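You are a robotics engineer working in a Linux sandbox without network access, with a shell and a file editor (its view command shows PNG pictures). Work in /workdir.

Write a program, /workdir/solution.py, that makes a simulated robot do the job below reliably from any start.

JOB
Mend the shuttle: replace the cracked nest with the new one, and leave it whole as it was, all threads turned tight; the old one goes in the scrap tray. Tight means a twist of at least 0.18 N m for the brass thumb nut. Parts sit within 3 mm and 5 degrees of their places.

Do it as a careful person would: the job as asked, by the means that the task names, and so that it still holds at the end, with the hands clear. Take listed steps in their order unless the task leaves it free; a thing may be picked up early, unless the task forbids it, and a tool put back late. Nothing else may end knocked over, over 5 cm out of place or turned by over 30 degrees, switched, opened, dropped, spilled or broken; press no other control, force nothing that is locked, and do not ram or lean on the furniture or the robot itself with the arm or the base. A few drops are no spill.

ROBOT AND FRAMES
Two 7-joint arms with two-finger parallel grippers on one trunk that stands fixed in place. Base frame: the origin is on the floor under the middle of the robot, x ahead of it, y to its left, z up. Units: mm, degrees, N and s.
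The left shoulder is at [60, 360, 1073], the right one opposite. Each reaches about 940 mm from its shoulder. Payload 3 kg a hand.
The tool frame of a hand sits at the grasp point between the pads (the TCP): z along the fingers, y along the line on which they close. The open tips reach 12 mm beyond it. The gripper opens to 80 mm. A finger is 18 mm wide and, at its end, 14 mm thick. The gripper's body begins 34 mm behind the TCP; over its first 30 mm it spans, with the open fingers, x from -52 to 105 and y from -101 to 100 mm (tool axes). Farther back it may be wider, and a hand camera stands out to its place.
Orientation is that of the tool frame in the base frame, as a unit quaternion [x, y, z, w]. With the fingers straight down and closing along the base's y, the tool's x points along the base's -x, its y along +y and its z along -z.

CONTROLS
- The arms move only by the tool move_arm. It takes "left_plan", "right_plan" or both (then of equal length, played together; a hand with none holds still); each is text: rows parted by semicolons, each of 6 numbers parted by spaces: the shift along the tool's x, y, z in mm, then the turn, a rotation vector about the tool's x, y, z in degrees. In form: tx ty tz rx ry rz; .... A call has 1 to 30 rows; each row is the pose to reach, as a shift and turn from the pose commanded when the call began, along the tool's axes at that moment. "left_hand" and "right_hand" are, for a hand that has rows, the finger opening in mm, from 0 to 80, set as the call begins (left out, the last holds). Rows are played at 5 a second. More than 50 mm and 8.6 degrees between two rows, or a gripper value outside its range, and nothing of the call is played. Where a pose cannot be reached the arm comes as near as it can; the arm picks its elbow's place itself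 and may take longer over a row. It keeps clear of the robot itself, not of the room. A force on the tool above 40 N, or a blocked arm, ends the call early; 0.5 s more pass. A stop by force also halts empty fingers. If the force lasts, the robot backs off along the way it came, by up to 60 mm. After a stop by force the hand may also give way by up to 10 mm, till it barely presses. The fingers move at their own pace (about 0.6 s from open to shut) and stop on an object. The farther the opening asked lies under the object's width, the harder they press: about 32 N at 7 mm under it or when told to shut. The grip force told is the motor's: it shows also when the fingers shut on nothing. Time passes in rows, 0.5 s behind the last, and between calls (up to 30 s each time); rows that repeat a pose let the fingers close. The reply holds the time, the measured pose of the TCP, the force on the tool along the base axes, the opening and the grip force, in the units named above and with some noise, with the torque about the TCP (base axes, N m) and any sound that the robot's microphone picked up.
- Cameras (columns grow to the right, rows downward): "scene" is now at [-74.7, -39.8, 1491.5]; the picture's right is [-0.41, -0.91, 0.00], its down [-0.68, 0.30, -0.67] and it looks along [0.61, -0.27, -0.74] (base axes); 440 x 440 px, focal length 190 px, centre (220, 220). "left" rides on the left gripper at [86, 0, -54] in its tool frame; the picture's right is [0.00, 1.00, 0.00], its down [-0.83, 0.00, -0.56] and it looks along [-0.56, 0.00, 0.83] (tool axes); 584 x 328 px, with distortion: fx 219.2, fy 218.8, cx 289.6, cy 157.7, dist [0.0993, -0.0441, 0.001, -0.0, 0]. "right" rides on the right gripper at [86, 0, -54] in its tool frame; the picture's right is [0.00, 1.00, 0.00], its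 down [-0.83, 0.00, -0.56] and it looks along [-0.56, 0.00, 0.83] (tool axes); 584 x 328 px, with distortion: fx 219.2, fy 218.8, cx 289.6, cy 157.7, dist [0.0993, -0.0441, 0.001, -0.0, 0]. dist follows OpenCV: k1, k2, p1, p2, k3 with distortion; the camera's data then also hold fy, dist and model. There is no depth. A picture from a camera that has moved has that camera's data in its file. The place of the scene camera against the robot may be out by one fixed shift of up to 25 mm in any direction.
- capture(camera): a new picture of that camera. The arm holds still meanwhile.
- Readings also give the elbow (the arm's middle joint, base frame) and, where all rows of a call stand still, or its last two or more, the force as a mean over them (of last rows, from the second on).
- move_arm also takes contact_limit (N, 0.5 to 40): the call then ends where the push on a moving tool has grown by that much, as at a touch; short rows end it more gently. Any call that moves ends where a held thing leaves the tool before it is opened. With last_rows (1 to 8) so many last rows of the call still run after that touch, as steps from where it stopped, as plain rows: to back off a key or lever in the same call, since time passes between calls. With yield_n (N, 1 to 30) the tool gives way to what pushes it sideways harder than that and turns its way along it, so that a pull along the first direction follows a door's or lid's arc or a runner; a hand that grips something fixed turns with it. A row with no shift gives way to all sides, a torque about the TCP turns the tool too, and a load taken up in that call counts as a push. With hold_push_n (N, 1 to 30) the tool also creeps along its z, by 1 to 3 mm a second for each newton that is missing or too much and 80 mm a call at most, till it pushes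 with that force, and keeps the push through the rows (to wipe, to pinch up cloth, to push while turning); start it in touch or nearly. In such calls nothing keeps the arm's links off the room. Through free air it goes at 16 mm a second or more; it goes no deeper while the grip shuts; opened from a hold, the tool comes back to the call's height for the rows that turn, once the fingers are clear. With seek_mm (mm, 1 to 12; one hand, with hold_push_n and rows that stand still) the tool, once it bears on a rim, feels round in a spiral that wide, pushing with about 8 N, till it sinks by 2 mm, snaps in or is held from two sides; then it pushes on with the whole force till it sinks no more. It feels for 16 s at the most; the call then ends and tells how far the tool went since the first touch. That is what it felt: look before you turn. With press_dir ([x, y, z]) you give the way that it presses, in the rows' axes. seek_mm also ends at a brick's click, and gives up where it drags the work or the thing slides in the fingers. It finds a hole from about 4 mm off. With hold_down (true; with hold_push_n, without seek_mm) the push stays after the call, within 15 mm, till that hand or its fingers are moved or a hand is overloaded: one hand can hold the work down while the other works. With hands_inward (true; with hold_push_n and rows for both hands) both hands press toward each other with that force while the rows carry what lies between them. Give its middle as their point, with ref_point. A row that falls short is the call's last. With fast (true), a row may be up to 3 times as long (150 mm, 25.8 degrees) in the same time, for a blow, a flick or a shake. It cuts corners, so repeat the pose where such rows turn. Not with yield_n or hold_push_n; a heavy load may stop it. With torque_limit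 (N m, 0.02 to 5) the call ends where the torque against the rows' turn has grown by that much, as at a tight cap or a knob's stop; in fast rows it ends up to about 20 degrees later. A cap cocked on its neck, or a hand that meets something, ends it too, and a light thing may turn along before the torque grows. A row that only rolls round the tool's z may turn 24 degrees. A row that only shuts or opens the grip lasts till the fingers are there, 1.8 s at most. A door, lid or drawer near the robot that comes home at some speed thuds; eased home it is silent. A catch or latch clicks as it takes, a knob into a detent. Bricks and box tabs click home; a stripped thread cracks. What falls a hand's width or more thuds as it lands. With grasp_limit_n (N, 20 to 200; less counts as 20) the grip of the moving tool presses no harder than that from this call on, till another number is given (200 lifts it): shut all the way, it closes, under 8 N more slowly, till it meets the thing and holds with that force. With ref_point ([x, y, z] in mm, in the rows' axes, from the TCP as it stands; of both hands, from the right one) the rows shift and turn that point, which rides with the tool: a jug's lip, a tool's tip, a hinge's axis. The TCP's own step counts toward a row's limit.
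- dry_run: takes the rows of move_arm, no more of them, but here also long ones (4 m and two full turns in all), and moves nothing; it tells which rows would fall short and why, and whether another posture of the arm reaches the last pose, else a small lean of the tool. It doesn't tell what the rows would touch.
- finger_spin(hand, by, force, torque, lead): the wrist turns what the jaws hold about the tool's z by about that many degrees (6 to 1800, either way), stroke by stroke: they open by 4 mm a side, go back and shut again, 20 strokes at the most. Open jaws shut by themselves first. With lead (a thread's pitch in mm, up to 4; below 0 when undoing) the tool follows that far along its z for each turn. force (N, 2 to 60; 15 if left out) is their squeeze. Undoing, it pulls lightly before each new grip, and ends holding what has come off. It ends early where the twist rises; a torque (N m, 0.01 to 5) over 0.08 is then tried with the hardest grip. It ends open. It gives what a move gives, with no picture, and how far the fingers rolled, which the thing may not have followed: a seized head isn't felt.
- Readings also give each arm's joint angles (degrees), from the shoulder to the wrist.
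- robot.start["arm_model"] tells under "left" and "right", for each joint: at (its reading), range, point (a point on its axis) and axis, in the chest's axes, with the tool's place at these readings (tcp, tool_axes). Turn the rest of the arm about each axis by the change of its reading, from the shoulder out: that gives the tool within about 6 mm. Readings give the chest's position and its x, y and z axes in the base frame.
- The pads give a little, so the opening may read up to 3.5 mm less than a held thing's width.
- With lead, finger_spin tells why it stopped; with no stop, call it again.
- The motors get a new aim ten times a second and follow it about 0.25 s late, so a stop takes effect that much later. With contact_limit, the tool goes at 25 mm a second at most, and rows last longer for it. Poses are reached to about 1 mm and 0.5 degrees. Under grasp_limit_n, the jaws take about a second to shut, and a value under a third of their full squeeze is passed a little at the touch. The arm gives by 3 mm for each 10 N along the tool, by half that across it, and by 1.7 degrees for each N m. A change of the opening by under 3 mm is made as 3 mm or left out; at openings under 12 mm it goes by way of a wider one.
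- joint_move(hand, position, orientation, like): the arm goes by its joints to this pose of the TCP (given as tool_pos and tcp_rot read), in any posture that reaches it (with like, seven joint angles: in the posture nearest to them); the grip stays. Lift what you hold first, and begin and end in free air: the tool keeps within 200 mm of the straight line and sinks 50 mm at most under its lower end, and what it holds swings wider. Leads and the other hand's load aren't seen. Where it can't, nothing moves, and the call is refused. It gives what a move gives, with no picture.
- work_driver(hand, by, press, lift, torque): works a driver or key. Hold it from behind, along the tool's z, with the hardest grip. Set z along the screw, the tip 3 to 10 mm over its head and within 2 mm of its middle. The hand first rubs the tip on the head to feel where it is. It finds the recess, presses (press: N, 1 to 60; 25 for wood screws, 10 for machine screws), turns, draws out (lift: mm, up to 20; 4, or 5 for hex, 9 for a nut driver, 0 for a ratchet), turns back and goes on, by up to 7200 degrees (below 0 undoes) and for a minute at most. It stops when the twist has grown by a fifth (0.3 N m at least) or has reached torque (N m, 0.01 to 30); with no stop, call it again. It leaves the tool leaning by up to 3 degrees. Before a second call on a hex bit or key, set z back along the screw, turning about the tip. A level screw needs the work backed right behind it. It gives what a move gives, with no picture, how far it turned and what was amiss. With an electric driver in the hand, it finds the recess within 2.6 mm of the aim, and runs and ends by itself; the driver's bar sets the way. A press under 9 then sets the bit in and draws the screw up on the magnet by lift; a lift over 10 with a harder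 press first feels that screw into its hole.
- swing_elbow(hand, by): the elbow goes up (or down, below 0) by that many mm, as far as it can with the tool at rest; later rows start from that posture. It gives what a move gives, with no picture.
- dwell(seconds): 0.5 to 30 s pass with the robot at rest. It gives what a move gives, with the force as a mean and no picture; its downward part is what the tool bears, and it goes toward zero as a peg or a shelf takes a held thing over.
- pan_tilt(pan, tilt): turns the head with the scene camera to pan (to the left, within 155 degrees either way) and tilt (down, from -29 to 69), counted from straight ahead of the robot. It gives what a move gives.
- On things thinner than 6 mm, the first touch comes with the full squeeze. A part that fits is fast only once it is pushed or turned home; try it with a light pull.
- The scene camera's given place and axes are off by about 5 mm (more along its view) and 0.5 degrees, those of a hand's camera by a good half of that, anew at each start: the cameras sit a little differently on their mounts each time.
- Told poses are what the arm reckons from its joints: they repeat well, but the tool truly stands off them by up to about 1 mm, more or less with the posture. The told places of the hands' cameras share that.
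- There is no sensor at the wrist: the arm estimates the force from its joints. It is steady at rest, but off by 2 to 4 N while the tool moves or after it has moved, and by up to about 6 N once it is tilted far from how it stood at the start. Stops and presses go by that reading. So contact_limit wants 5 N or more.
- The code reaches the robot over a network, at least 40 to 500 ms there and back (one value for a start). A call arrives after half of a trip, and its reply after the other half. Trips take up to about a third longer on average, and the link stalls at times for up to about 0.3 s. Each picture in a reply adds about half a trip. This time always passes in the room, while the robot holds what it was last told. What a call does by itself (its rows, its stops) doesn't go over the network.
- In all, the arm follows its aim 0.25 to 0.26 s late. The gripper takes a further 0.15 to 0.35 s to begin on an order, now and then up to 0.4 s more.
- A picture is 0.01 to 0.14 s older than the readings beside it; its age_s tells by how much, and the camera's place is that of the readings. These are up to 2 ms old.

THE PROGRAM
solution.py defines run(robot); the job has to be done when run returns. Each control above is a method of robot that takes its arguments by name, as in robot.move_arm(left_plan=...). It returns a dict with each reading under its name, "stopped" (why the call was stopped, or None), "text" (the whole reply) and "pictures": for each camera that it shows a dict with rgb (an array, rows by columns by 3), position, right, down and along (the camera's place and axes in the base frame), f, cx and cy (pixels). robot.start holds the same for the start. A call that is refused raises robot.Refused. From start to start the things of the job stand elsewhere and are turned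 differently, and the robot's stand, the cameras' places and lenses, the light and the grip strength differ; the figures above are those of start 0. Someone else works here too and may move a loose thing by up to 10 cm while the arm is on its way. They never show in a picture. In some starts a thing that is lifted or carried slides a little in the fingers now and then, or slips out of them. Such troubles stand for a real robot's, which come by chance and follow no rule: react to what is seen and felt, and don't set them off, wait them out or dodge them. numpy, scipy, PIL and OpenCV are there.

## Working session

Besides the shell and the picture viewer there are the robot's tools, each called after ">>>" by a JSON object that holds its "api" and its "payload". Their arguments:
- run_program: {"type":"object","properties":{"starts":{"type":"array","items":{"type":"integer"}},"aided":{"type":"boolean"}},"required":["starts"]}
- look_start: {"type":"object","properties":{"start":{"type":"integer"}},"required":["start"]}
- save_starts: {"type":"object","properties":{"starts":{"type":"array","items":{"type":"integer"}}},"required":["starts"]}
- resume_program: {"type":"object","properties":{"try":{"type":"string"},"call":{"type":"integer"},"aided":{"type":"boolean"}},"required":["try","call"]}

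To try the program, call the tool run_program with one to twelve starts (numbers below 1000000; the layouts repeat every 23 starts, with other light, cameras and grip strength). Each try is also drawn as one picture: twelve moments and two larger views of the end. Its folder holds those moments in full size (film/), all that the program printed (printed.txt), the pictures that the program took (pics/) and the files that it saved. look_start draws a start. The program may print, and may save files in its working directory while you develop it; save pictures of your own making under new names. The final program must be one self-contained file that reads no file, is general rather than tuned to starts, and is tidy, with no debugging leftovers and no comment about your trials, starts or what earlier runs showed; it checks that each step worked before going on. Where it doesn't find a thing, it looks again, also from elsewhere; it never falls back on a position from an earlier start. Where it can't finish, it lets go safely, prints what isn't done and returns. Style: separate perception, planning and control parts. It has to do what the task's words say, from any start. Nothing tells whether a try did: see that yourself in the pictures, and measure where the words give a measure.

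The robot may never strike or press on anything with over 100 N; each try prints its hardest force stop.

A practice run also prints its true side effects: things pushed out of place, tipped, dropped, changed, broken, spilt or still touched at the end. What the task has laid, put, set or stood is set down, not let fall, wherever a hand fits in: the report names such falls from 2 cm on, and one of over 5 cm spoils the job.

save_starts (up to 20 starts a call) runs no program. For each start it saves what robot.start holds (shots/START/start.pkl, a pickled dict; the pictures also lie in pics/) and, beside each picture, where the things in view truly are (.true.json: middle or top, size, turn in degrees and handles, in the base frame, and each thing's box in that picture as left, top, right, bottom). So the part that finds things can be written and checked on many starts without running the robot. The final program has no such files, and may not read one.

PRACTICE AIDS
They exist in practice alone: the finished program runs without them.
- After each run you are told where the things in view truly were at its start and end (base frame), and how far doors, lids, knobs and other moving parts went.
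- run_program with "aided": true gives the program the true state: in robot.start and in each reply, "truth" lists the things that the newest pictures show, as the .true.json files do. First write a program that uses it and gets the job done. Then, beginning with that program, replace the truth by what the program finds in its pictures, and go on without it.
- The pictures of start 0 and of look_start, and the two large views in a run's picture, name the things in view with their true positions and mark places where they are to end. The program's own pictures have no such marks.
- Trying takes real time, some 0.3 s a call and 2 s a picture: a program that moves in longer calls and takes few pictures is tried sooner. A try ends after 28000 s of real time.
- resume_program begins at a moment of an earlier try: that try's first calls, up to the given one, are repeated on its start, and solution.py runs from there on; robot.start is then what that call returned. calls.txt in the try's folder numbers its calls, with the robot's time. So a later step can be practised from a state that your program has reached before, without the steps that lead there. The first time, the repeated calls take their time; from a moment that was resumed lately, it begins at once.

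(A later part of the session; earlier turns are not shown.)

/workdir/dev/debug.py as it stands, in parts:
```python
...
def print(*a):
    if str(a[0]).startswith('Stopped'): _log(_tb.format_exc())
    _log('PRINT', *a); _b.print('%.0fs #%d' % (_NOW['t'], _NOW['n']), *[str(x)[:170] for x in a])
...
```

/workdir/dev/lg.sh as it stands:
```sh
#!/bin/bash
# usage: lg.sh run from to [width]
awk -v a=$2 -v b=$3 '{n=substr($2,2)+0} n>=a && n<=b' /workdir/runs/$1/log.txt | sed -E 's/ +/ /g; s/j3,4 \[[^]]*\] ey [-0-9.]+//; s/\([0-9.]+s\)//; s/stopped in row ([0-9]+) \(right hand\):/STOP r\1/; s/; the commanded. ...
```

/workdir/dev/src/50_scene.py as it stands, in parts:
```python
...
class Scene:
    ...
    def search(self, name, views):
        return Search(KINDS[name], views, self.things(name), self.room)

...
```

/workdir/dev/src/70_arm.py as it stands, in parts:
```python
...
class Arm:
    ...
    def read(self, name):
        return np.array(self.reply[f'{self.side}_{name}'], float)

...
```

>>> {"api": "run_program", "payload": {"starts": [0,2,5,7,10,13], "aided": true}}

```text
start 0: the program ran to its end; ended at 602 s after 329 calls; force stops 0; side effects: none; picture: runs/029_start0/film.png
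truly, at the start (base frame, mm): new nest middle [642.0, -404.0, 732.0], turned 47.0 degrees; brass thumb nut middle [770.0, -207.0, 765.0], turned -90.0 degrees; brass thumb nut middle [770.0, -283.0, 765.0], turned -90.0 degrees; cracked nest middle [770.0, -245.0, 744.0], turned -90.0 degrees; scrap tray top [716.0, 1.0, 724.0], turned -91.0 degrees; white plug middle [605.0, 142.0, 726.0], turned 180.0 degrees; white plug middle [651.0, 142.0, 726.0], turned -180.0 degrees; scrap tray middle [716.0, 1.0, 740.0], turned -91.0 degrees; white test lead middle [628.0, 259.0, 722.0]; power lever middle [772.0, 257.0, 811.0], turned to -22.0 degrees (shut -22.0, open 22.0); green test lead middle [791.0, 106.0, 722.0]
truly, at the end (base frame, mm): new nest middle [691.0, -220.0, 732.0], turned 97.0 degrees; brass thumb nut middle [637.0, -112.0, 729.0], turned 122.0 degrees; brass thumb nut middle [621.0, -269.0, 729.0], turned 117.0 degrees; cracked nest middle [715.0, 1.0, 736.0], turned 179.0 degrees; scrap tray top [716.0, 1.0, 724.0], turned -91.0 degrees; scrap tray middle [716.0, 1.0, 740.0], turned -91.0 degrees; white test lead middle [628.0, 259.0, 722.0]; power lever middle [772.0, 257.0, 811.0], turned to -22.0 degrees (shut -22.0, open 22.0); white plug middle [605.0, 142.0, 726.0], turned 180.0 degrees; white plug middle [651.0, 142.0, 726.0], turned -180.0 degrees; green test lead middle [791.0, 106.0, 722.0]; leaflet middle [1034.0, -202.0, 853.0], turned -72.0 degrees
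truly, parts that move: power lever turns from -22 (shut) to 22 (open) degrees: -22 at the start, -22 to -22 on the way, -22 at the end
stale tray [-36.9  22.5   0. ]
227s #119 Trouble: something is under the old nest
268s #143 Trouble: something is under the old nest
276s #148 Trouble: something is under the old nest
318s #172 Trouble: something is under the old nest
326s #177 Trouble: something is under the old nest
365s #201 Trouble: something is under the old nest
373s #206 Trouble: something is under the old nest
413s #230 Trouble: something is under the old nest
stale new nest [  3.2 -47.3   0. ]
453s #254 Trouble: the new nest slipped out of the fingers
forced push first nut
505s #281 Trouble: the first nut slipped out of the fingers
592s #323 Trouble: practice: take it again
forced push new nest
595s #324 Trouble: there is no room to grasp the new nest
602s #329 Not done: the new nest is not on the shuttle; the first nut is not tight on the new nest; the second nut is not tight on the new nest

start 2: the program ran to its end; ended at 553 s after 295 calls; force stops 0; side effects: none; picture: runs/029_start2/film.png
truly, at the start (base frame, mm): new nest middle [692.0, -368.0, 732.0], turned -85.0 degrees; brass thumb nut middle [770.0, -207.0, 765.0], turned -90.0 degrees; brass thumb nut middle [770.0, -283.0, 765.0], turned -90.0 degrees; cracked nest middle [770.0, -245.0, 744.0], turned -90.0 degrees; scrap tray top [750.0, -14.0, 724.0], turned -90.0 degrees; white plug middle [605.0, 142.0, 726.0], turned 180.0 degrees; white plug middle [651.0, 142.0, 726.0], turned -180.0 degrees
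truly, at the end (base frame, mm): new nest middle [770.0, -245.0, 744.0], turned 90.0 degrees; brass thumb nut middle [770.0, -207.0, 765.0], turned 112.0 degrees; brass thumb nut middle [770.0, -283.0, 765.0], turned 167.0 degrees; cracked nest middle [748.0, -15.0, 736.0], turned -180.0 degrees; scrap tray top [750.0, -14.0, 724.0], turned -90.0 degrees; scrap tray middle [750.0, -14.0, 740.0], turned -90.0 degrees; white test lead middle [628.0, 259.0, 722.0]; white plug middle [605.0, 142.0, 726.0], turned 180.0 degrees; power lever middle [772.0, 257.0, 811.0], turned to -22.0 degrees (shut -22.0, open 22.0); white plug middle [651.0, 142.0, 726.0], turned -180.0 degrees; green test lead middle [791.0, 106.0, 722.0]; leaflet middle [1028.0, -219.0, 853.0], turned -76.0 degrees
truly, parts that move: power lever turns from -22 (shut) to 22 (open) degrees: -22 at the start, -22 to -22 on the way, -22 at the end
stale tray [65.3 51.3  0. ]
222s #114 Trouble: the old nest cannot be set down as it is held
228s #117 Trouble: the tray is not where it was
stale new nest [ 42.7 -28.1   0. ]
260s #136 Trouble: practice: take it again
forced push new nest
forced push first nut
553s #295 The shuttle is mended.

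start 5: the program ran to its end; ended at 568 s after 315 calls; force stops 0; side effects: none; picture: runs/029_start5/film.png
truly, at the start (base frame, mm): new nest middle [743.0, -422.0, 732.0], turned 33.0 degrees; brass thumb nut middle [770.0, -207.0, 765.0], turned -90.0 degrees; brass thumb nut middle [770.0, -283.0, 765.0], turned -90.0 degrees; cracked nest middle [770.0, -245.0, 744.0], turned -90.0 degrees; scrap tray top [682.0, -30.0, 724.0], turned -103.0 degrees; white plug middle [605.0, 142.0, 726.0], turned 180.0 degrees; white plug middle [651.0, 142.0, 726.0], turned -180.0 degrees; scrap tray middle [682.0, -30.0, 740.0], turned -103.0 degrees; white test lead middle [628.0, 259.0, 722.0]; power lever middle [772.0, 257.0, 811.0], turned to -22.0 degrees (shut -22.0, open 22.0); green test lead middle [791.0, 106.0, 722.0]
truly, at the end (base frame, mm): new nest middle [770.0, -245.0, 744.0], turned 90.0 degrees; brass thumb nut middle [770.0, -207.0, 765.0], turned 21.0 degrees; brass thumb nut middle [770.0, -283.0, 765.0], turned 128.0 degrees; cracked nest middle [682.0, -30.0, 736.0], turned 167.0 degrees; scrap tray top [682.0, -30.0, 724.0], turned -103.0 degrees; scrap tray middle [682.0, -30.0, 740.0], turned -103.0 degrees; white test lead middle [628.0, 259.0, 722.0]; white plug middle [605.0, 142.0, 726.0], turned 180.0 degrees; power lever middle [772.0, 257.0, 811.0], turned to -22.0 degrees (shut -22.0, open 22.0); white plug middle [651.0, 142.0, 726.0], turned -180.0 degrees; green test lead middle [791.0, 106.0, 722.0]
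truly, parts that move: power lever turns from -22 (shut) to 22 (open) degrees: -22 at the start, -22 to -22 on the way, -22 at the end
stale tray [54.3 13.2  0. ]
225s #121 Trouble: something is under the old nest
stale new nest [14.5 46.   0. ]
284s #158 Trouble: practice: take it again
forced push new nest
forced push first nut
568s #315 The shuttle is mended.

start 7: the program ran to its end; ended at 585 s after 302 calls; force stops 0; side effects: none; picture: runs/029_start7/film.png
truly, at the start (base frame, mm): new nest middle [760.0, -374.0, 732.0], turned -178.0 degrees; brass thumb nut middle [770.0, -207.0, 765.0], turned -90.0 degrees; brass thumb nut middle [770.0, -283.0, 765.0], turned -90.0 degrees; cracked nest middle [770.0, -245.0, 744.0], turned -90.0 degrees; scrap tray top [735.0, -14.0, 724.0], turned -103.0 degrees; white plug middle [605.0, 142.0, 726.0], turned 180.0 degrees; white plug middle [651.0, 142.0, 726.0], turned -180.0 degrees; scrap tray middle [735.0, -14.0, 740.0], turned -103.0 degrees; white test lead middle [628.0, 259.0, 722.0]
truly, at the end (base frame, mm): new nest middle [770.0, -245.0, 744.0], turned -90.0 degrees; brass thumb nut middle [638.0, -193.0, 734.0], turned 88.0 degrees; brass thumb nut middle [770.0, -283.0, 765.0], turned 12.0 degrees; cracked nest middle [738.0, -13.0, 736.0], turned -13.0 degrees; scrap tray top [735.0, -14.0, 724.0], turned -103.0 degrees; scrap tray middle [735.0, -14.0, 740.0], turned -103.0 degrees; white test lead middle [628.0, 259.0, 722.0]; white plug middle [605.0, 142.0, 726.0], turned 180.0 degrees; power lever middle [772.0, 257.0, 811.0], turned to -22.0 degrees (shut -22.0, open 22.0); white plug middle [651.0, 142.0, 726.0], turned -180.0 degrees; leaflet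 middle [998.0, -167.0, 853.0], turned -91.0 degrees; green test lead middle [791.0, 106.0, 722.0]
truly, parts that move: power lever turns from -22 (shut) to 22 (open) degrees: -22 at the start, -22 to -22 on the way, -22 at the end
111s #52 Trouble: the first nut slipped out of the fingers
forced push first nut
126s #60 Trouble: stopped in row 2 (right hand): the force on the tool changed by as much as was asked; the commanded pose now lies on the row's line, as far along as the tool got
139s #69 Trouble: stopped in row 1 (right hand): the force on the tool changed by as much as was asked; the commanded pose now lies on the row's line, as far along as the tool got
241s #118 Trouble: the second nut slipped out of the fingers
261s #130 Trouble: stopped in row 1 (right hand): the force on the tool changed by as much as was asked; the commanded pose now lies on the row's line, as far along as the tool got
266s #132 Trouble: the second nut slipped out of the fingers
stale tray [ 1.9 42.5  0. ]
313s #156 Trouble: something is under the old nest
stale new nest [49.4 -8.1  0. ]
375s #192 Trouble: practice: take it again
forced push new nest
544s #274 Trouble: the arm fell short of its aim
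549s #276 Trouble: the arm fell short of its aim
550s #277 Trouble: the arm fell short of its aim
551s #278 Trouble: the arm fell short of its aim
552s #279 Trouble: the arm fell short of its aim
553s #280 Trouble: the arm fell short of its aim
554s #281 Trouble: the arm fell short of its aim
555s #282 Trouble: the arm fell short of its aim
557s #283 Trouble: the arm fell short of its aim
560s #285 Trouble: the arm fell short of its aim
562s #287 Trouble: the arm fell short of its aim
565s #289 Trouble: the arm fell short of its aim
568s #291 Trouble: the arm fell short of its aim
570s #293 Trouble: the arm fell short of its aim
573s #295 Trouble: the arm fell short of its aim
576s #297 Trouble: the arm fell short of its aim
585s #302 Stopped: the arm fell short of its aim
585s #302 Not done: the first nut is not tight on the new nest; the second nut is not tight on the new nest

start 10: the program ran to its end; ended at 797 s after 397 calls; force stops 0; side effects: none; picture: runs/029_start10/film.png
truly, at the start (base frame, mm): new nest middle [657.0, -432.0, 732.0], turned -16.0 degrees; brass thumb nut middle [770.0, -207.0, 765.0], turned -90.0 degrees; brass thumb nut middle [770.0, -283.0, 765.0], turned -90.0 degrees; cracked nest middle [770.0, -245.0, 744.0], turned -90.0 degrees; scrap tray top [813.0, -40.0, 724.0], turned -112.0 degrees; white plug middle [651.0, 142.0, 726.0], turned -180.0 degrees; white plug middle [605.0, 142.0, 726.0], turned 180.0 degrees; power lever middle [772.0, 257.0, 811.0], turned to -22.0 degrees (shut -22.0, open 22.0); scrap tray middle [813.0, -40.0, 740.0], turned -112.0 degrees; green test lead middle [791.0, 106.0, 722.0]; white test lead middle [628.0, 259.0, 722.0]; green plug middle [908.0, 83.0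, 726.0], turned -90.0 degrees; green plug middle [908.0, 129.0, 726.0], turned -90.0 degrees
truly, at the end (base frame, mm): new nest middle [770.0, -245.0, 744.0], turned 90.0 degrees; brass thumb nut middle [770.0, -207.0, 765.0], turned 110.0 degrees; brass thumb nut middle [770.0, -283.0, 765.0], turned -77.0 degrees; cracked nest middle [802.0, -36.0, 736.0], turned 158.0 degrees; scrap tray top [813.0, -40.0, 724.0], turned -112.0 degrees; scrap tray middle [813.0, -40.0, 740.0], turned -112.0 degrees; white test lead middle [628.0, 259.0, 722.0]; white plug middle [605.0, 142.0, 726.0], turned 180.0 degrees; power lever middle [772.0, 257.0, 811.0], turned to -22.0 degrees (shut -22.0, open 22.0); white plug middle [651.0, 142.0, 726.0], turned -180.0 degrees; green test lead middle [791.0, 106.0, 722.0]
truly, parts that move: power lever turns from -22 (shut) to 22 (open) degrees: -22 at the start, -22 to -22 on the way, -22 at the end
105s #52 Trouble: the first nut slipped out of the fingers
210s #102 Trouble: the second nut slipped out of the fingers
228s #114 Trouble: stopped in row 1 (right hand): the force on the tool changed by as much as was asked; the commanded pose now lies on the row's line, as far along as the tool got
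stale tray [-23.4  64.2   0. ]
280s #145 Trouble: the old nest cannot be set down as it is held
stale new nest [  0.7 -42.3   0. ]
440s #205 Trouble: practice: take it again
forced push new nest
476s #227 Trouble: the new nest slipped out of the fingers
forced push first nut
481s #231 Trouble: there is no room to grasp the first nut
671s #331 Trouble: the second nut slipped out of the fingers
797s #397 The shuttle is mended.

start 13: the program ran to its end; ended at 634 s after 333 calls; force stops 0; side effects: none; picture: runs/029_start13/film.png
truly, at the start (base frame, mm): new nest middle [691.0, -343.0, 732.0], turned 171.0 degrees; brass thumb nut middle [770.0, -207.0, 765.0], turned -90.0 degrees; brass thumb nut middle [770.0, -283.0, 765.0], turned -90.0 degrees; cracked nest middle [770.0, -245.0, 744.0], turned -90.0 degrees; scrap tray top [655.0, -38.0, 724.0], turned -86.0 degrees; scrap tray middle [655.0, -38.0, 740.0], turned -86.0 degrees; white plug middle [651.0, 142.0, 726.0], turned -180.0 degrees; white plug middle [605.0, 142.0, 726.0], turned 180.0 degrees; green test lead middle [791.0, 106.0, 722.0]; power lever middle [772.0, 257.0, 811.0], turned to -22.0 degrees (shut -22.0, open 22.0); white test lead middle [628.0, 259.0, 722.0]; green plug middle [908.0, 83.0, 726.0], turned -90.0 degrees; green plug middle [908.0, 129.0, 726.0], turned -90.0 degrees
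truly, at the end (base frame, mm): new nest middle [770.0, -245.0, 744.0], turned -90.0 degrees; brass thumb nut middle [770.0, -207.0, 765.0], turned 84.0 degrees; brass thumb nut middle [770.0, -283.0, 765.0], turned 50.0 degrees; cracked nest middle [653.0, -37.0, 736.0], turned -176.0 degrees; scrap tray top [655.0, -38.0, 724.0], turned -86.0 degrees; scrap tray middle [655.0, -38.0, 740.0], turned -86.0 degrees; white test lead middle [628.0, 260.0, 722.0]; white plug middle [605.0, 143.0, 726.0], turned 180.0 degrees; power lever middle [772.0, 257.0, 811.0], turned to -22.0 degrees (shut -22.0, open 22.0); white plug middle [651.0, 142.0, 726.0], turned -180.0 degrees; green test lead middle [791.0, 106.0, 722.0]
truly, parts that move: power lever turns from -22 (shut) to 22 (open) degrees: -22 at the start, -22 to -22 on the way, -22 at the end
225s #109 Trouble: the old nest slipped out of the fingers
stale tray [40.6 20.   0. ]
253s #125 Trouble: something is under the old nest
261s #130 Trouble: something is under the old nest
stale new nest [-59.6  60.5   0. ]
312s #162 Trouble: practice: take it again
forced push new nest
forced push first nut
392s #210 Trouble: the first nut slipped out of the fingers
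634s #333 The shuttle is mended.
```

```bash
cd /workdir && dev/lg.sh 029_start7 255 302 260
```

```text
 503.0 #255 m10 torque_limit=0.3 -> [ 769.6 -284.1 772.6] [-100.6 -0.1 0.1] w 26.2 g 41.6 F [-2.7, -5.1, -0.8] Tz -0.08  
 506.2 #256 m11 hand=39.0 -> [ 769.9 -282. 772.2] [121. 0.1 0.1] w 39.5 g 0.0 F [0.5, 0.0, -1.5] Tz 0.13  
 507.3 #257 m2 hand=0.0 -> [ 769.5 -282.4 773.6] [119.9 0.1 0.1] w 26.6 g 42.1 F [-2.3, -1.1, 1.0] Tz -0.05  
 510.5 #258 m10 torque_limit=0.3 -> [ 769.7 -283.3 772.7] [-100.6 -0.1 -0.1] w 26.6 g 42.2 F [-2.6, -4.1, 1.2] Tz 0.1  
 514.2 #259 m11 hand=39.0 -> [ 770. -282.2 772. ] [120.7 0.3 0. ] w 38.5 g 0.2 F [-0.3, 0.4, -0.3] Tz -0.14  
 515.9 #260 m2 hand=0.0 -> [ 769.5 -282.3 771.2] [119.7 -0.3 0.1] w 26.6 g 42.3 F [-1.5, -0.6, -1.4] Tz 0.01  
 518.6 #261 m10 torque_limit=0.3 -> [ 769.8 -283.6 770.5] [-100.7 0.2 0.1] w 26.2 g 42.1 F [-0.9, -2.9, -1.2] Tz 0.19  
 521.8 #262 m11 hand=39.0 -> [ 770.3 -282.2 770.8] [120.7 -0.1 0.1] w 39.5 g 0.0 F [1.5, 0.4, -0.4] Tz 0.01  
 522.9 #263 m2 hand=0.0 -> [ 769.5 -282.8 770.3] [119.7 -0.1 -0.1] w 26.6 g 42.2 F [-0.9, -0.9, -0.9] Tz 0.06  
 525.2 #264 m10 torque_limit=0.3 -> [ 769.9 -283.1 770. ] [-19.6 -0.2 -0.2] w 26.6 g 41.8 F [-1.5, -0.6, 0.2] Tz 0.16  STOP r8 the torque grew by the amount asked
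 525.2 #264 NIP_UP first nut -100 120
 527.4 #265 m5 hand=39.0 -> [ 769.9 -283.5 770. ] [58.2 -0.1 0.2] w 38.5 g 0.0 F [-0.3, -0.4, -1.7] Tz -0.01  
 528.5 #266 m2 hand=0.0 -> [ 769.7 -282.8 770.2] [57.8 -0. 0.2] w 26.9 g 42.5 F [-3.5, 0.1, 0.5] Tz 0.18  
 530.9 #267 m4 torque_limit=0.54 -> [ 769.7 -283. 770.2] [-38.2 -0.3 0. ] w 26.9 g 41.9 F [-0.5, -1.0, -1.1] Tz -0.13  
 533.4 #268 m6 hand=39.0 -> [ 769.7 -283.2 770.2] [58.2 0.2 0.1] w 38.8 g 0.1 F [0.6, -0.2, -0.7] Tz -0.04  
 534.6 #269 m2 hand=0.0 -> [ 769.7 -282.9 770.3] [58. 0.3 -0. ] w 26.9 g 42.7 F [1.3, 0.7, -0.8] Tz 0.0  
 537.4 #270 m8 torque_limit=0.21 -> [ 769.8 -282.8 770.2] [46. 0.1 -0. ] w 26.6 g 41.5 F [2.6, -1.2, -1.7] Tz 0.1  
 539.6 #271 m5 hand=39.0 -> [ 769.6 -282.7 770.5] [120.1 0.3 0. ] w 38.5 g 0.1 F [-0.6, -0.4, -1.3] Tz -0.11  
 541.3 #272 m2 hand=0.0 -> [ 769.4 -282.5 770.6] [119.6 -0.3 -0. ] w 26.2 g 42.1 F [2.9, 1.1, -0.6] Tz 0.14  
 542.3 #273 m10 torque_limit=0.3 -> [ 769.7 -283.2 770.3] [108.4 -0.4 -0.2] w 26.9 g 42.1 F [0.2, -0.8, -0.6] Tz 0.32  STOP r2 the torque grew by the amount asked
 542.3 #273 NIP_UP first nut -100 120
 544.1 #274 m4 hand=39.0 -> [ 769.8 -282.6 770.6] [62.5 -0.3 -0.2] w 38.8 g 0.1 F [-0.2, -0.9, -1.1] Tz 0.1  
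 544.1 #274 PRINT Trouble: the arm fell short of its aim
 544.1 #274 BACK_OFF
 546.0 #275 m1 contact_limit=15 -> [ 769.4 -282.5 799.8] [67.6 -0.3 -0.1] w 38.8 g 0.0 F [0.8, 0.2, -2.8] Tz 0.03  
 546.0 #275 TIGHTEN first nut
 548.7 #276 m9 hand=44.0 -> [ 768.7 -281.6 810.6] [125. 0.1 0.1] w 43.8 g 0.1 F [0.8, -0.3, -1.1] Tz -0.1  
 548.7 #276 PRINT Trouble: the arm fell short of its aim
 548.7 #276 BACK_OFF
 548.7 #276 TIGHTEN first nut
 549.7 #277 m1 hand=44.0 -> [ 768.8 -281.7 810.6] [125. 0.1 0.1] w 43.8 g 0.0 F [1.0, -0.6, -1.1] Tz -0.1  
 549.7 #277 PRINT Trouble: the arm fell short of its aim
 549.7 #277 BACK_OFF
 549.7 #277 TIGHTEN first nut
 550.7 #278 m1 hand=44.0 -> [ 768.8 -281.7 810.6] [125. 0.1 0.1] w 43.8 g 0.0 F [1.0, -0.5, -1.2] Tz -0.09  
 550.7 #278 PRINT Trouble: the arm fell short of its aim
 550.7 #278 BACK_OFF
 550.7 #278 TIGHTEN first nut
 551.8 #279 m1 hand=44.0 -> [ 768.8 -281.7 810.6] [125. 0.1 0.1] w 43.8 g 0.1 F [0.8, -0.5, -1.2] Tz -0.11  
 551.8 #279 PRINT Trouble: the arm fell short of its aim
 551.8 #279 BACK_OFF
 551.8 #279 TIGHTEN first nut
 552.8 #280 m1 hand=44.0 -> [ 768.8 -281.7 810.6] [125. 0.1 0.1] w 43.8 g 0.1 F [0.9, -0.5, -1.1] Tz -0.11  
 552.8 #280 PRINT Trouble: the arm fell short of its aim
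 552.8 #280 BACK_OFF
 552.8 #280 TIGHTEN first nut
 553.8 #281 m1 hand=44.0 -> [ 768.8 -281.7 810.6] [125. 0.1 0.1] w 43.8 g 0.0 F [1.0, -0.5, -1.0] Tz -0.1  
 553.8 #281 PRINT Trouble: the arm fell short of its aim
 553.8 #281 BACK_OFF
 553.8 #281 TIGHTEN first nut
 554.8 #282 m1 hand=44.0 -> [ 768.8 -281.7 810.6] [125. 0.1 0.1] w 43.8 g 0.1 F [0.9, -0.6, -1.1] Tz -0.1  
 554.8 #282 PRINT Trouble: the arm fell short of its aim
 554.8 #282 BACK_OFF
 554.8 #282 START_THREAD second nut
 554.8 #282 PICK_UP second nut
 554.8 #282 . grasp second nut [ 634.3 -186.2 734.1] [90. -0. -0.] off [0. 0. 3.] op 44 
 556.7 #283 m5 hand=44.0 -> [ 625.9 -197.4 788.5] [94.9 0. 0.2] w 43.8 g 0.1 F [1.1, -1.6, -1.3] Tz 0.08  
 556.7 #283 PRINT Trouble: the arm fell short of its aim
 556.7 #283 BACK_OFF
 558.2 #284 m1 contact_limit=15 -> [ 618.5 -209.1 798.7] [99.8 0.1 0.6] w 43.8 g 0.0 F [0.2, 0.9, -2.0] Tz -0.07  
 558.2 #284 START_THREAD second nut
 558.2 #284 PICK_UP second nut
 558.2 #284 . grasp second nut [ 634.3 -186.2 734.1] [90. -0. -0.] off [0. 0. 3.] op 44 
 559.7 #285 m2 hand=44.0 -> [ 626.6 -196.9 789. ] [94.6 -0.1 0.1] w 43.8 g 0.1 F [-0.6, -0.9, -0.6] Tz 0.08  
 559.7 #285 PRINT Trouble: the arm fell short of its aim
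 559.7 #285 BACK_OFF
 561.1 #286 m1 contact_limit=15 -> [ 619.1 -209.1 798.7] [99.4 0. 0.2] w 43.8 g 0.0 F [0.9, -1.0, -1.8] Tz 0.11  
 561.1 #286 START_THREAD second nut
 561.1 #286 PICK_UP second nut
 561.1 #286 . grasp second nut [ 634.3 -186.2 734.1] [90. -0. -0.] off [0. 0. 3.] op 44 
 562.3 #287 m2 hand=44.0 -> [ 626.5 -197. 788. ] [94.9 0. 0.2] w 43.8 g 0.1 F [-1.3, -0.1, -0.6] Tz 0.05  
 562.3 #287 PRINT Trouble: the arm fell short of its aim
 562.3 #287 BACK_OFF
 563.8 #288 m1 contact_limit=15 -> [ 619.2 -208.4 799.1] [99.7 0. 0.2] w 43.8 g 0.1 F [-0.4, -0.3, -1.4] Tz -0.05  
 563.8 #288 START_THREAD second nut
 563.8 #288 PICK_UP second nut
 563.8 #288 . grasp second nut [ 634.3 -186.2 734.1] [90. -0. -0.] off [0. 0. 3.] op 44 
 565.0 #289 m2 hand=44.0 -> [ 626.1 -196.8 788.9] [94.9 0. 0.2] w 43.8 g 0.1 F [0.0, 0.8, -0.7] Tz 0.17  
 565.0 #289 PRINT Trouble: the arm fell short of its aim
 565.0 #289 BACK_OFF
 566.5 #290 m1 contact_limit=15 -> [ 618.4 -208.2 799.4] [99.8 -0. 0.4] w 43.8 g 0.1 F [-0.9, 1.2, -2.1] Tz 0.09  
 566.5 #290 START_THREAD second nut
 566.5 #290 PICK_UP second nut
 566.5 #290 . grasp second nut [ 634.3 -186.2 734.1] [90. -0. -0.] off [0. 0. 3.] op 44 
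 567.7 #291 m2 hand=44.0 -> [ 626.2 -197.2 789.1] [94.9 -0.1 0.4] w 43.8 g 0.0 F [-0.4, -1.0, -1.6] Tz 0.09  
 567.7 #291 PRINT Trouble: the arm fell short of its aim
 567.7 #291 BACK_OFF
 569.2 #292 m1 contact_limit=15 -> [ 618.5 -209.2 799.4] [99.7 -0. 0.6] w 43.8 g 0.1 F [1.8, 0.6, 0.7] Tz -0.38  
 569.2 #292 START_THREAD second nut
 569.2 #292 PICK_UP second nut
 569.2 #292 . grasp second nut [ 634.3 -186.2 734.1] [90. -0. -0.] off [0. 0. 3.] op 44 
 570.4 #293 m2 hand=44.0 -> [ 626.2 -196.8 788.9] [94.8 -0.2 0. ] w 43.8 g 0.1 F [-0.7, 0.0, -0.9] Tz -0.03  
 570.4 #293 PRINT Trouble: the arm fell short of its aim
 570.4 #293 BACK_OFF
 571.9 #294 m1 contact_limit=15 -> [ 619.1 -208.4 799.5] [99.7 -0.1 0.2] w 43.8 g 0.1 F [1.3, 1.2, -1.0] Tz -0.21  
 571.9 #294 START_THREAD second nut
 571.9 #294 PICK_UP second nut
 571.9 #294 . grasp second nut [ 634.3 -186.2 734.1] [90. -0. -0.] off [0. 0. 3.] op 44 
 573.1 #295 m2 hand=44.0 -> [ 626.1 -197.2 788.7] [94.8 -0.1 0.2] w 43.8 g 0.1 F [-0.3, -1.1, -1.2] Tz 0.01  
 573.1 #295 PRINT Trouble: the arm fell short of its aim
 573.1 #295 BACK_OFF
 574.6 #296 m1 contact_limit=15 -> [ 618.5 -208.5 799.4] [99.7 -0. 0.4] w 43.8 g 0.1 F [1.2, 0.6, -1.8] Tz -0.03  
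 574.6 #296 START_THREAD second nut
 574.6 #296 PICK_UP second nut
 574.6 #296 . grasp second nut [ 634.3 -186.2 734.1] [90. -0. -0.] off [0. 0. 3.] op 44 
 575.9 #297 m2 hand=44.0 -> [ 626.2 -197.5 789. ] [94.9 -0.1 0.5] w 43.8 g 0.0 F [0.0, 0.1, 0.9] Tz -0.06  
 575.9 #297 PRINT Trouble: the arm fell short of its aim
 575.9 #297 BACK_OFF
 577.3 #298 m1 contact_limit=15 -> [ 619.3 -209.1 799.1] [99.8 -0. 0.6] w 43.8 g 0.1 F [0.4, -0.1, -1.5] Tz -0.03  
 577.3 #298 WITHDRAW
 577.3 #298 BACK_OFF
 578.7 #299 m1 contact_limit=15 -> [ 612.6 -221.2 799.1] [104.5 -0. 0.6] w 43.8 g 0.0 F [1.2, 0.5, -0.9] Tz 0.01  
 578.7 #299 BACK_OFF
 580.0 #300 m1 contact_limit=15 -> [ 607.2 -234.4 799.2] [109.6 0. 0.7] w 43.8 g 0.1 F [-0.2, 1.3, -1.4] Tz 0.07  
 580.0 #300 BACK_OFF
 581.3 #301 m1 contact_limit=15 -> [ 603.4 -247.8 799.1] [114.7 0.1 0.7] w 43.8 g 0.1 F [0.9, 0.6, 0.1] Tz 0.01  
 585.1 #302 m15 hand=80.0 -> [ 629.1 -180.3 1002.9] [ 4.8 -0.2 0.1] w 79.8 g 0.0 F [0.6, 0.0, -2.9] Tz 0.02  
 585.1 #302 Traceback (most recent call last):
 585.1 #302 PRINT Stopped: the arm fell short of its aim
 585.1 #302 PRINT Not done: the first nut is not tight on the new nest; the second nut is not tight on the new nest
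```

```bash
cd /workdir && dev/lg.sh 029_start0 108 150 230; cat dev/shot.py
```

```text
 208.6 #108 . observe shuttle 0.81 [ 770. -244.7 719.7] h90.1 t0.0, orange 0.99, brass 0.88, brass 0.97 ERR new nest [-0.4 -2. -0.3] 
 208.6 #108 . grasp old nest [ 770. -244.7 746.7] [90.1 -0. -0. ] off [0. 0. 3.] op 57 
 209.7 #109 m1 hand=57.0 -> [ 770.5 -245. 801.6] [90.2 0.4 0.1] w 56.7 g 0.0 F [-1.1, 1.9, 0.3] Tz 0.04  
 212.5 #110 m2 contact_limit=8 -> [ 770.1 -244.3 747.3] [90.2 -0.1 0.2] w 56.7 g 0.1 F [0.0, 0.3, -0.6] Tz 0.06  
 212.5 #111 . observe shuttle 0.70 [ 770. -244.5 720. ] h90.0 t0.0, brass 0.88, brass 0.93 ERR new nest [-0.4 -2. -0.3] 
 214.4 #112 m2 hand=0.0 -> [ 770.1 -244.7 746.9] [90.2 -0.3 -0.2] w 39.8 g 32.3 F [-1.1, 0.2, -1.2] Tz 0.18  
 217.2 #113 m2 contact_limit=15 -> [ 770.2 -244.6 801.9] [90.2 -0.3 -0.2] w 39.8 g 32.5 F [1.2, 0.4, -1.3] Tz 0.0  
 217.2 #114 . in_hand 0.90 [ 0.1 -0.1 2.9] axis [ 0. 0.2 -57.3] 
 217.2 #114 . observe shuttle 0.77 [ 769.6 -244.5 720. ] h90.2 t0.0, brass 0.88, brass 0.96 ERR new nest [-0.4 -2. -0.3] 
 217.2 #114 INJECT stale tray [-36.9 22.5 0. ]
 217.2 #114 SET_DOWN
 218.8 #115 m1 -> [ 770.1 -244.6 819.1] [90.2 -0.3 -0.2] w 39.8 g 32.0 F [-1.0, 1.5, -1.9] Tz 0.0  
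 222.7 #116 m17 -> [678.8 23. 786.8] [14.6 0.2 -0.1] w 39.8 g 32.7 F [-1.5, 0.9, -1.4] Tz 0.04  
 222.7 #117 . in_hand 0.90 [ 0.2 -0.1 3. ] axis [ -0. 0.2 -57.3] 
 222.7 #117 . anywhere orange 0.00 None 
 222.7 #117 . observe orange 0.13  ERR new nest [-0.4 -2. -0.3] 
 225.0 #118 m1 -> [678.7 23. 786.4] [14.1 0.2 -0.1] w 39.8 g 32.2 F [-1.7, 0.5, -1.8] Tz 0.16  
 226.6 #119 m16 contact_limit=6 -> [679.8 23.8 774.8] [14.1 -0.2 -0.3] w 39.8 g 31.7 F [-1.1, 0.3, -0.7] Tz -0.03  STOP r1 the force on the tool changed by as much as was asked
 226.6 #119 . touch_down 36.0 
 226.6 #119 PRINT Trouble: something is under the old nest
 226.6 #119 BACK_OFF
 229.7 #120 m13 contact_limit=12 -> [679.3 22.9 800.1] [14.1 -0. -0.3] w 39.8 g 32.1 F [-2.2, 0.7, -1.8] Tz 0.16  
 229.7 #120 SET_ASIDE
 229.7 #120 SET_DOWN
 230.9 #121 m1 -> [678.2 23.6 818.4] [14.1 -0. -0.3] w 39.8 g 31.9 F [-0.2, -0.4, -1.5] Tz 0.03  
 235.6 #122 m20 -> [ 781.9 -400.8 819.7] [14.1 -0. -0.3] w 39.8 g 32.1 F [-3.6, 1.6, -1.8] Tz 0.19  
 236.9 #123 m4 -> [ 782.1 -401.1 783.2] [14.1 -0.2 0. ] w 39.8 g 31.8 F [-0.2, 0.6, -1.4] Tz 0.08  
 236.9 #124 . in_hand 0.92 [ 0.1 -0.1 3.1] axis [ 0.1 0.2 -57.3] 
 236.9 #124 . observe  ERR new nest [-0.4 -2. -0.3] 
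 238.3 #125 m1 -> [ 782. -401.1 783.3] [14.1 -0.2 0. ] w 39.8 g 32.2 F [-0.2, 0.6, -1.7] Tz 0.07  
 242.0 #126 m16 contact_limit=6 -> [ 782.5 -400.4 734.9] [14.1 -0. -0.3] w 39.8 g 32.1 F [0.8, 0.6, -1.1] Tz 0.15  STOP r8 the force on the tool changed by as much as was asked
 242.0 #126 . touch_down 0.1 
 243.2 #127 m1 hand=51.8 -> [ 782.4 -400.4 734.9] [14.1 0.1 -0.4] w 51.7 g 0.0 F [0.8, 0.5, -1.0] Tz 0.14  
 246.1 #128 m2 contact_limit=15 -> [ 781.9 -400.7 789.6] [14.1 0.1 -0.4] w 51.7 g 0.1 F [-0.9, -0.5, 0.1] Tz 0.0  
 246.1 #129 . observe olive 0.93  ERR new nest [-0.4 -2. -0.3] 
 246.1 #129 SCRAP old nest
 246.1 #129 PICK_UP old nest
 246.1 #129 . grasp old nest [ 782.2 -400.7 734.7] [14.1 -0. 0. ] off [0. 0. 3.] op 57 
 247.9 #130 m2 hand=57.0 -> [ 782.1 -400.7 789.7] [14.1 0.4 0.1] w 56.7 g 0.1 F [-1.0, -0.7, -0.4] Tz 0.03  
 247.9 #131 . observe olive 0.93  ERR new nest [-0.4 -2. -0.3] 
 247.9 #131 . grasp old nest [ 782.3 -400.6 734.7] [14. -0. 0.] off [0. 0. 3.] op 57 
 249.0 #132 m1 hand=57.0 -> [ 782.1 -400.6 789.8] [14.1 0.4 0.1] w 56.7 g 0.1 F [-1.0, -0.7, -0.4] Tz 0.03  
 251.8 #133 m2 contact_limit=8 -> [ 781.8 -400.7 735.3] [14.1 -0.3 0. ] w 56.7 g 0.1 F [1.6, 0.8, 0.4] Tz 0.09  
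 251.8 #134 . observe olive 0.91  ERR new nest [-0.4 -2. -0.3] 
 253.8 #135 m2 hand=0.0 -> [ 781.5 -400.6 734.8] [14.3 -0.3 0. ] w 39.8 g 32.2 F [1.9, 0.9, 0.6] Tz 0.11  
 256.6 #136 m2 contact_limit=15 -> [ 781.5 -401. 789.4] [14.3 -0.3 0. ] w 39.8 g 32.0 F [-1.1, -0.8, -1.5] Tz -0.06  
 256.6 #137 . in_hand 0.91 [-0.7 -0.1 3. ] axis [ -0.1 0.1 -57.3] 
 256.6 #137 . observe  ERR new nest [-0.4 -2. -0.3] 
 256.6 #137 SET_DOWN
 258.6 #138 m2 -> [ 781.8 -400.5 818.7] [14.1 -0.3 0. ] w 39.8 g 32.2 F [0.1, -0.3, -1.2] Tz 0.14  
 263.2 #139 m20 -> [679.2 22.7 818.6] [14.1 -0.3 0. ] w 39.8 g 32.4 F [0.1, 0.7, -1.1] Tz 0.05  
 264.6 #140 m4 -> [678.6 22.9 787.5] [14.3 0.1 -0.5] w 39.8 g 32.0 F [-2.7, 0.6, -1.7] Tz 0.1  
 264.6 #141 . in_hand 0.89 [-0.7 -0. 2.9] axis [ 0.1 0.1 -57.3] 
 264.6 #141 . anywhere orange 0.00 None 
 264.6 #141 . observe orange 0.15  ERR new nest [-0.4 -2. -0.3] 
 266.3 #142 m1 -> [678.6 22.9 786.1] [14.2 0.5 0.1] w 39.8 g 32.1 F [-2.1, 0.8, -1.4] Tz 0.12  
 267.9 #143 m16 contact_limit=6 -> [678.8 23.8 775. ] [14.3 -0. -0.1] w 39.8 g 32.5 F [0.3, -0.7, -1.3] Tz 0.0  STOP r1 the force on the tool changed by as much as was asked
 267.9 #143 . touch_down 36.4 
 267.9 #143 PRINT Trouble: something is under the old nest
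 267.9 #143 BACK_OFF
 271.0 #144 m13 contact_limit=12 -> [678.6 23.1 800.7] [14.3 0.1 -0.1] w 39.8 g 32.0 F [-0.4, 0.4, -0.5] Tz 0.02  
 271.0 #144 SCRAP old nest
 271.0 #144 SET_DOWN
 272.4 #145 m4 -> [677.2 22.1 786.6] [14.3 0.1 -0.1] w 39.8 g 31.7 F [-0.9, -0.1, -0.6] Tz 0.15  
 272.4 #146 . in_hand 0.89 [-0.7 -0.1 2.9] axis [ 0. 0.1 -57.3] 
 272.4 #146 . anywhere orange 0.00 None 
 272.4 #146 . observe orange 0.11  ERR new nest [-0.4 -2. -0.3] 
 274.4 #147 m1 -> [677.1 22.1 786.6] [14.3 0.2 -0.1] w 39.8 g 31.9 F [-1.0, 0.0, -0.5] Tz 0.14  
 275.9 #148 m16 contact_limit=6 -> [678.4 23. 774.9] [14.1 -0.1 -0.1] w 39.8 g 31.4 F [-1.0, -0.2, 0.3] Tz 0.15  STOP r1 the force on the tool changed by as much as was asked
 275.9 #148 . touch_down 36.3 
 275.9 #148 PRINT Trouble: something is under the old nest
 275.9 #148 BACK_OFF
 279.1 #149 m13 contact_limit=12 -> [678. 22.7 800.4] [14.2 0.3 0.2] w 39.8 g 31.8 F [-0.5, 0.2, -2.2] Tz 0.09  
 279.1 #149 SET_ASIDE
 279.1 #149 SET_DOWN
 280.4 #150 m1 -> [678. 22.9 818.4] [14.2 0.3 0.2] w 39.8 g 31.7 F [-1.1, 0.7, -1.2] Tz 0.13  
exec(open('/workdir/dev/load.py').read())
import json
def shots(run):
    d=pickle.load(open(f'/workdir/runs/{run}/shots.pkl','rb'))
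    fs=sorted(glob.glob(f'/workdir/runs/{run}/pics/*_right.json'))
    room=Room.__new__(Room); room.__dict__=dict(d['room']); room.gaps=room.gaps.astype(np.float32)
    return d,fs,room
_C={}
def shot(run,n,before=False):
    """scene (after or before picture n) and its view"""
    if run not in _C: _C[run]=shots(run)
    d,fs,room=_C[run]
    k=[s['n'] for s in d['shots']].index(n); s=d['shots'][k]; q=d['shots'][k-1] if before else s
    best=None
    eye=(s['tool']@CAMERA_SEAT)
    cands=[(np.linalg.norm(np.array(json.load(open(f))['position'])-eye[:3,3]),f) for f in fs]
    near=[f for e,f in cands if e<1.0]
    f=near[0] if len(near)==1 else fs[len(fs)-len(d['shots'])+k] if fs[len(fs)-len(d['shots'])+k] in near else min(cands)[1]
    j=json.load(open(f)); j['rgb']=cv2.imread(f[:-5]+'.png')[:,:,::-1]
    sc=Scene(); sc.camera.error,sc.camera.cast=s['error'],s['cast']; sc.room=room
    sc.shuttle=Thing(SHUTTLE,q['shuttle']); sc.parts={m:Thing(KINDS[m].shape,p) for m,p in q['parts'].items()}
    sc.mounted,sc.held,sc.hold,sc.missing=set(q['mounted']),q['held'],q['hold'],dict(q['missing'])
    return sc,View(j,s['tool'],s['opening'],sc.camera)
def planner(run,sc):
    d,_,room=_C[run]
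    if not hasattr(room,'grid'):
        room.grid=room.origin + room.CELL * np.moveaxis(np.indices((115, 160, 56)), 0, -1)
    return Planner(Chain(d['start'],'right'),sc)
def show(run,ns,out='tmp/m0.png',cols=2,S=2,scale=.7):
    ims=[]
    for n in ns:
        sc,v=shot(run,n); th=list(sc.parts.values())+([Thing(KINDS[sc.held].shape,v.tool@sc.hold)] if sc.held else [])
        ims.append(draw(v,th,S=S))
    mont(ims,out,cols=cols,scale=scale,rot=False)
```

```bash
cd /workdir && grep -h -A2 "torque grew" runs/029_start7/log.txt | sed -n 1,3p | cut -c1-420; python - <<'EOF'
import glob,re,numpy as np
rows=[]
for f in sorted(glob.glob('/workdir/runs/02[5-9]*/log.txt')):
    L=open(f).read().split('\n')
    for i,l in enumerate(L):
        if 'torque grew' in l and 'torque_limit=0.3 ' in l and 'NIP_UP' in L[i+1]:
            lo,hi=map(int,L[i+1].split()[-2:]); start=min(hi,(lo+hi)/2+48)
            m=re.search(r'-> \[[^]]*\] \[ *([-0-9.]+)',L[i+2]); y0=re.search(r'-> \[[^]]*\] \[ *([-0-9.]+)',l)
            r=re.search(r'row (\d+)',l).group(1)
            rows.append((float(m.group(1))-start,int(r),float(y0.group(1)),f.split('/')[-2]))
rows.sort()
print(len(rows)); print(rows[:8]); print(rows[-12:])
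EOF
grep -c "fell short" runs/0*/log.txt | grep -v ":0"
```

```text
 525.2 #264    move_ plan=10 torque_limit=0.3 -> [ 769.9 -283.1  770. ] [-19.6  -0.2  -0.2] w 26.6 g 41.8 F [-1.5, -0.6, 0.2] Tz 0.16 j3,4 [-3.6, 83.8] ey -317.0 stopped in row 8 (right hand): the torque grew by the amount asked; the commanded pose is now the measured one
 525.2 #264 NIP_UP first nut -100 120
 527.4 #265    move_ plan=5 hand=39.0 -> [ 769.9 -283.5  770. ] [58.2 -0.1  0.2] w 38.5 g 0.0 F [-0.3, -0.4, -1.7] Tz -0.01 j3,4 [10.7, 83.7] ey -358.0 
110
[(-0.6000000000000014, 2, 109.0, '028_start17'), (-0.6000000000000014, 2, 117.3, '027_start28'), (-0.5, 2, 108.6, '026_start23'), (-0.5, 2, 114.7, '027_start28'), (-0.5, 2, 116.1, '027_start28'), (-0.5, 2, 116.2, '027_start28'), (-0.5, 2, 117.3, '027_start28'), (-0.3999999999999986, 2, 93.3, '027_start28')]
[(0.8999999999999986, 8, -12.6, '028_start1'), (0.8999999999999986, 9, -28.0, '026_start25'), (1.0, 2, 104.8, '026_start32'), (1.0, 9, -35.6, '027_start32'), (1.1000000000000014, 7, -12.6, '025_start12'), (1.1000000000000014, 9, -59.6, '027_start28'), (1.1000000000000014, 9, -27.7, '028_start12'), (1.1000000000000014, 10, -94.6, '026_start23'), (1.2000000000000028, 8, -32.8, '029_start5'), (1.2999999999999972, 8, -28.4, '028_start12'), (1.7000000000000028, 3, 102.0, '025_start18'), (4.5, 2, 108.4, '029_start7')]
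runs/023_start7/log.txt:1
runs/029_start7/log.txt:19
```

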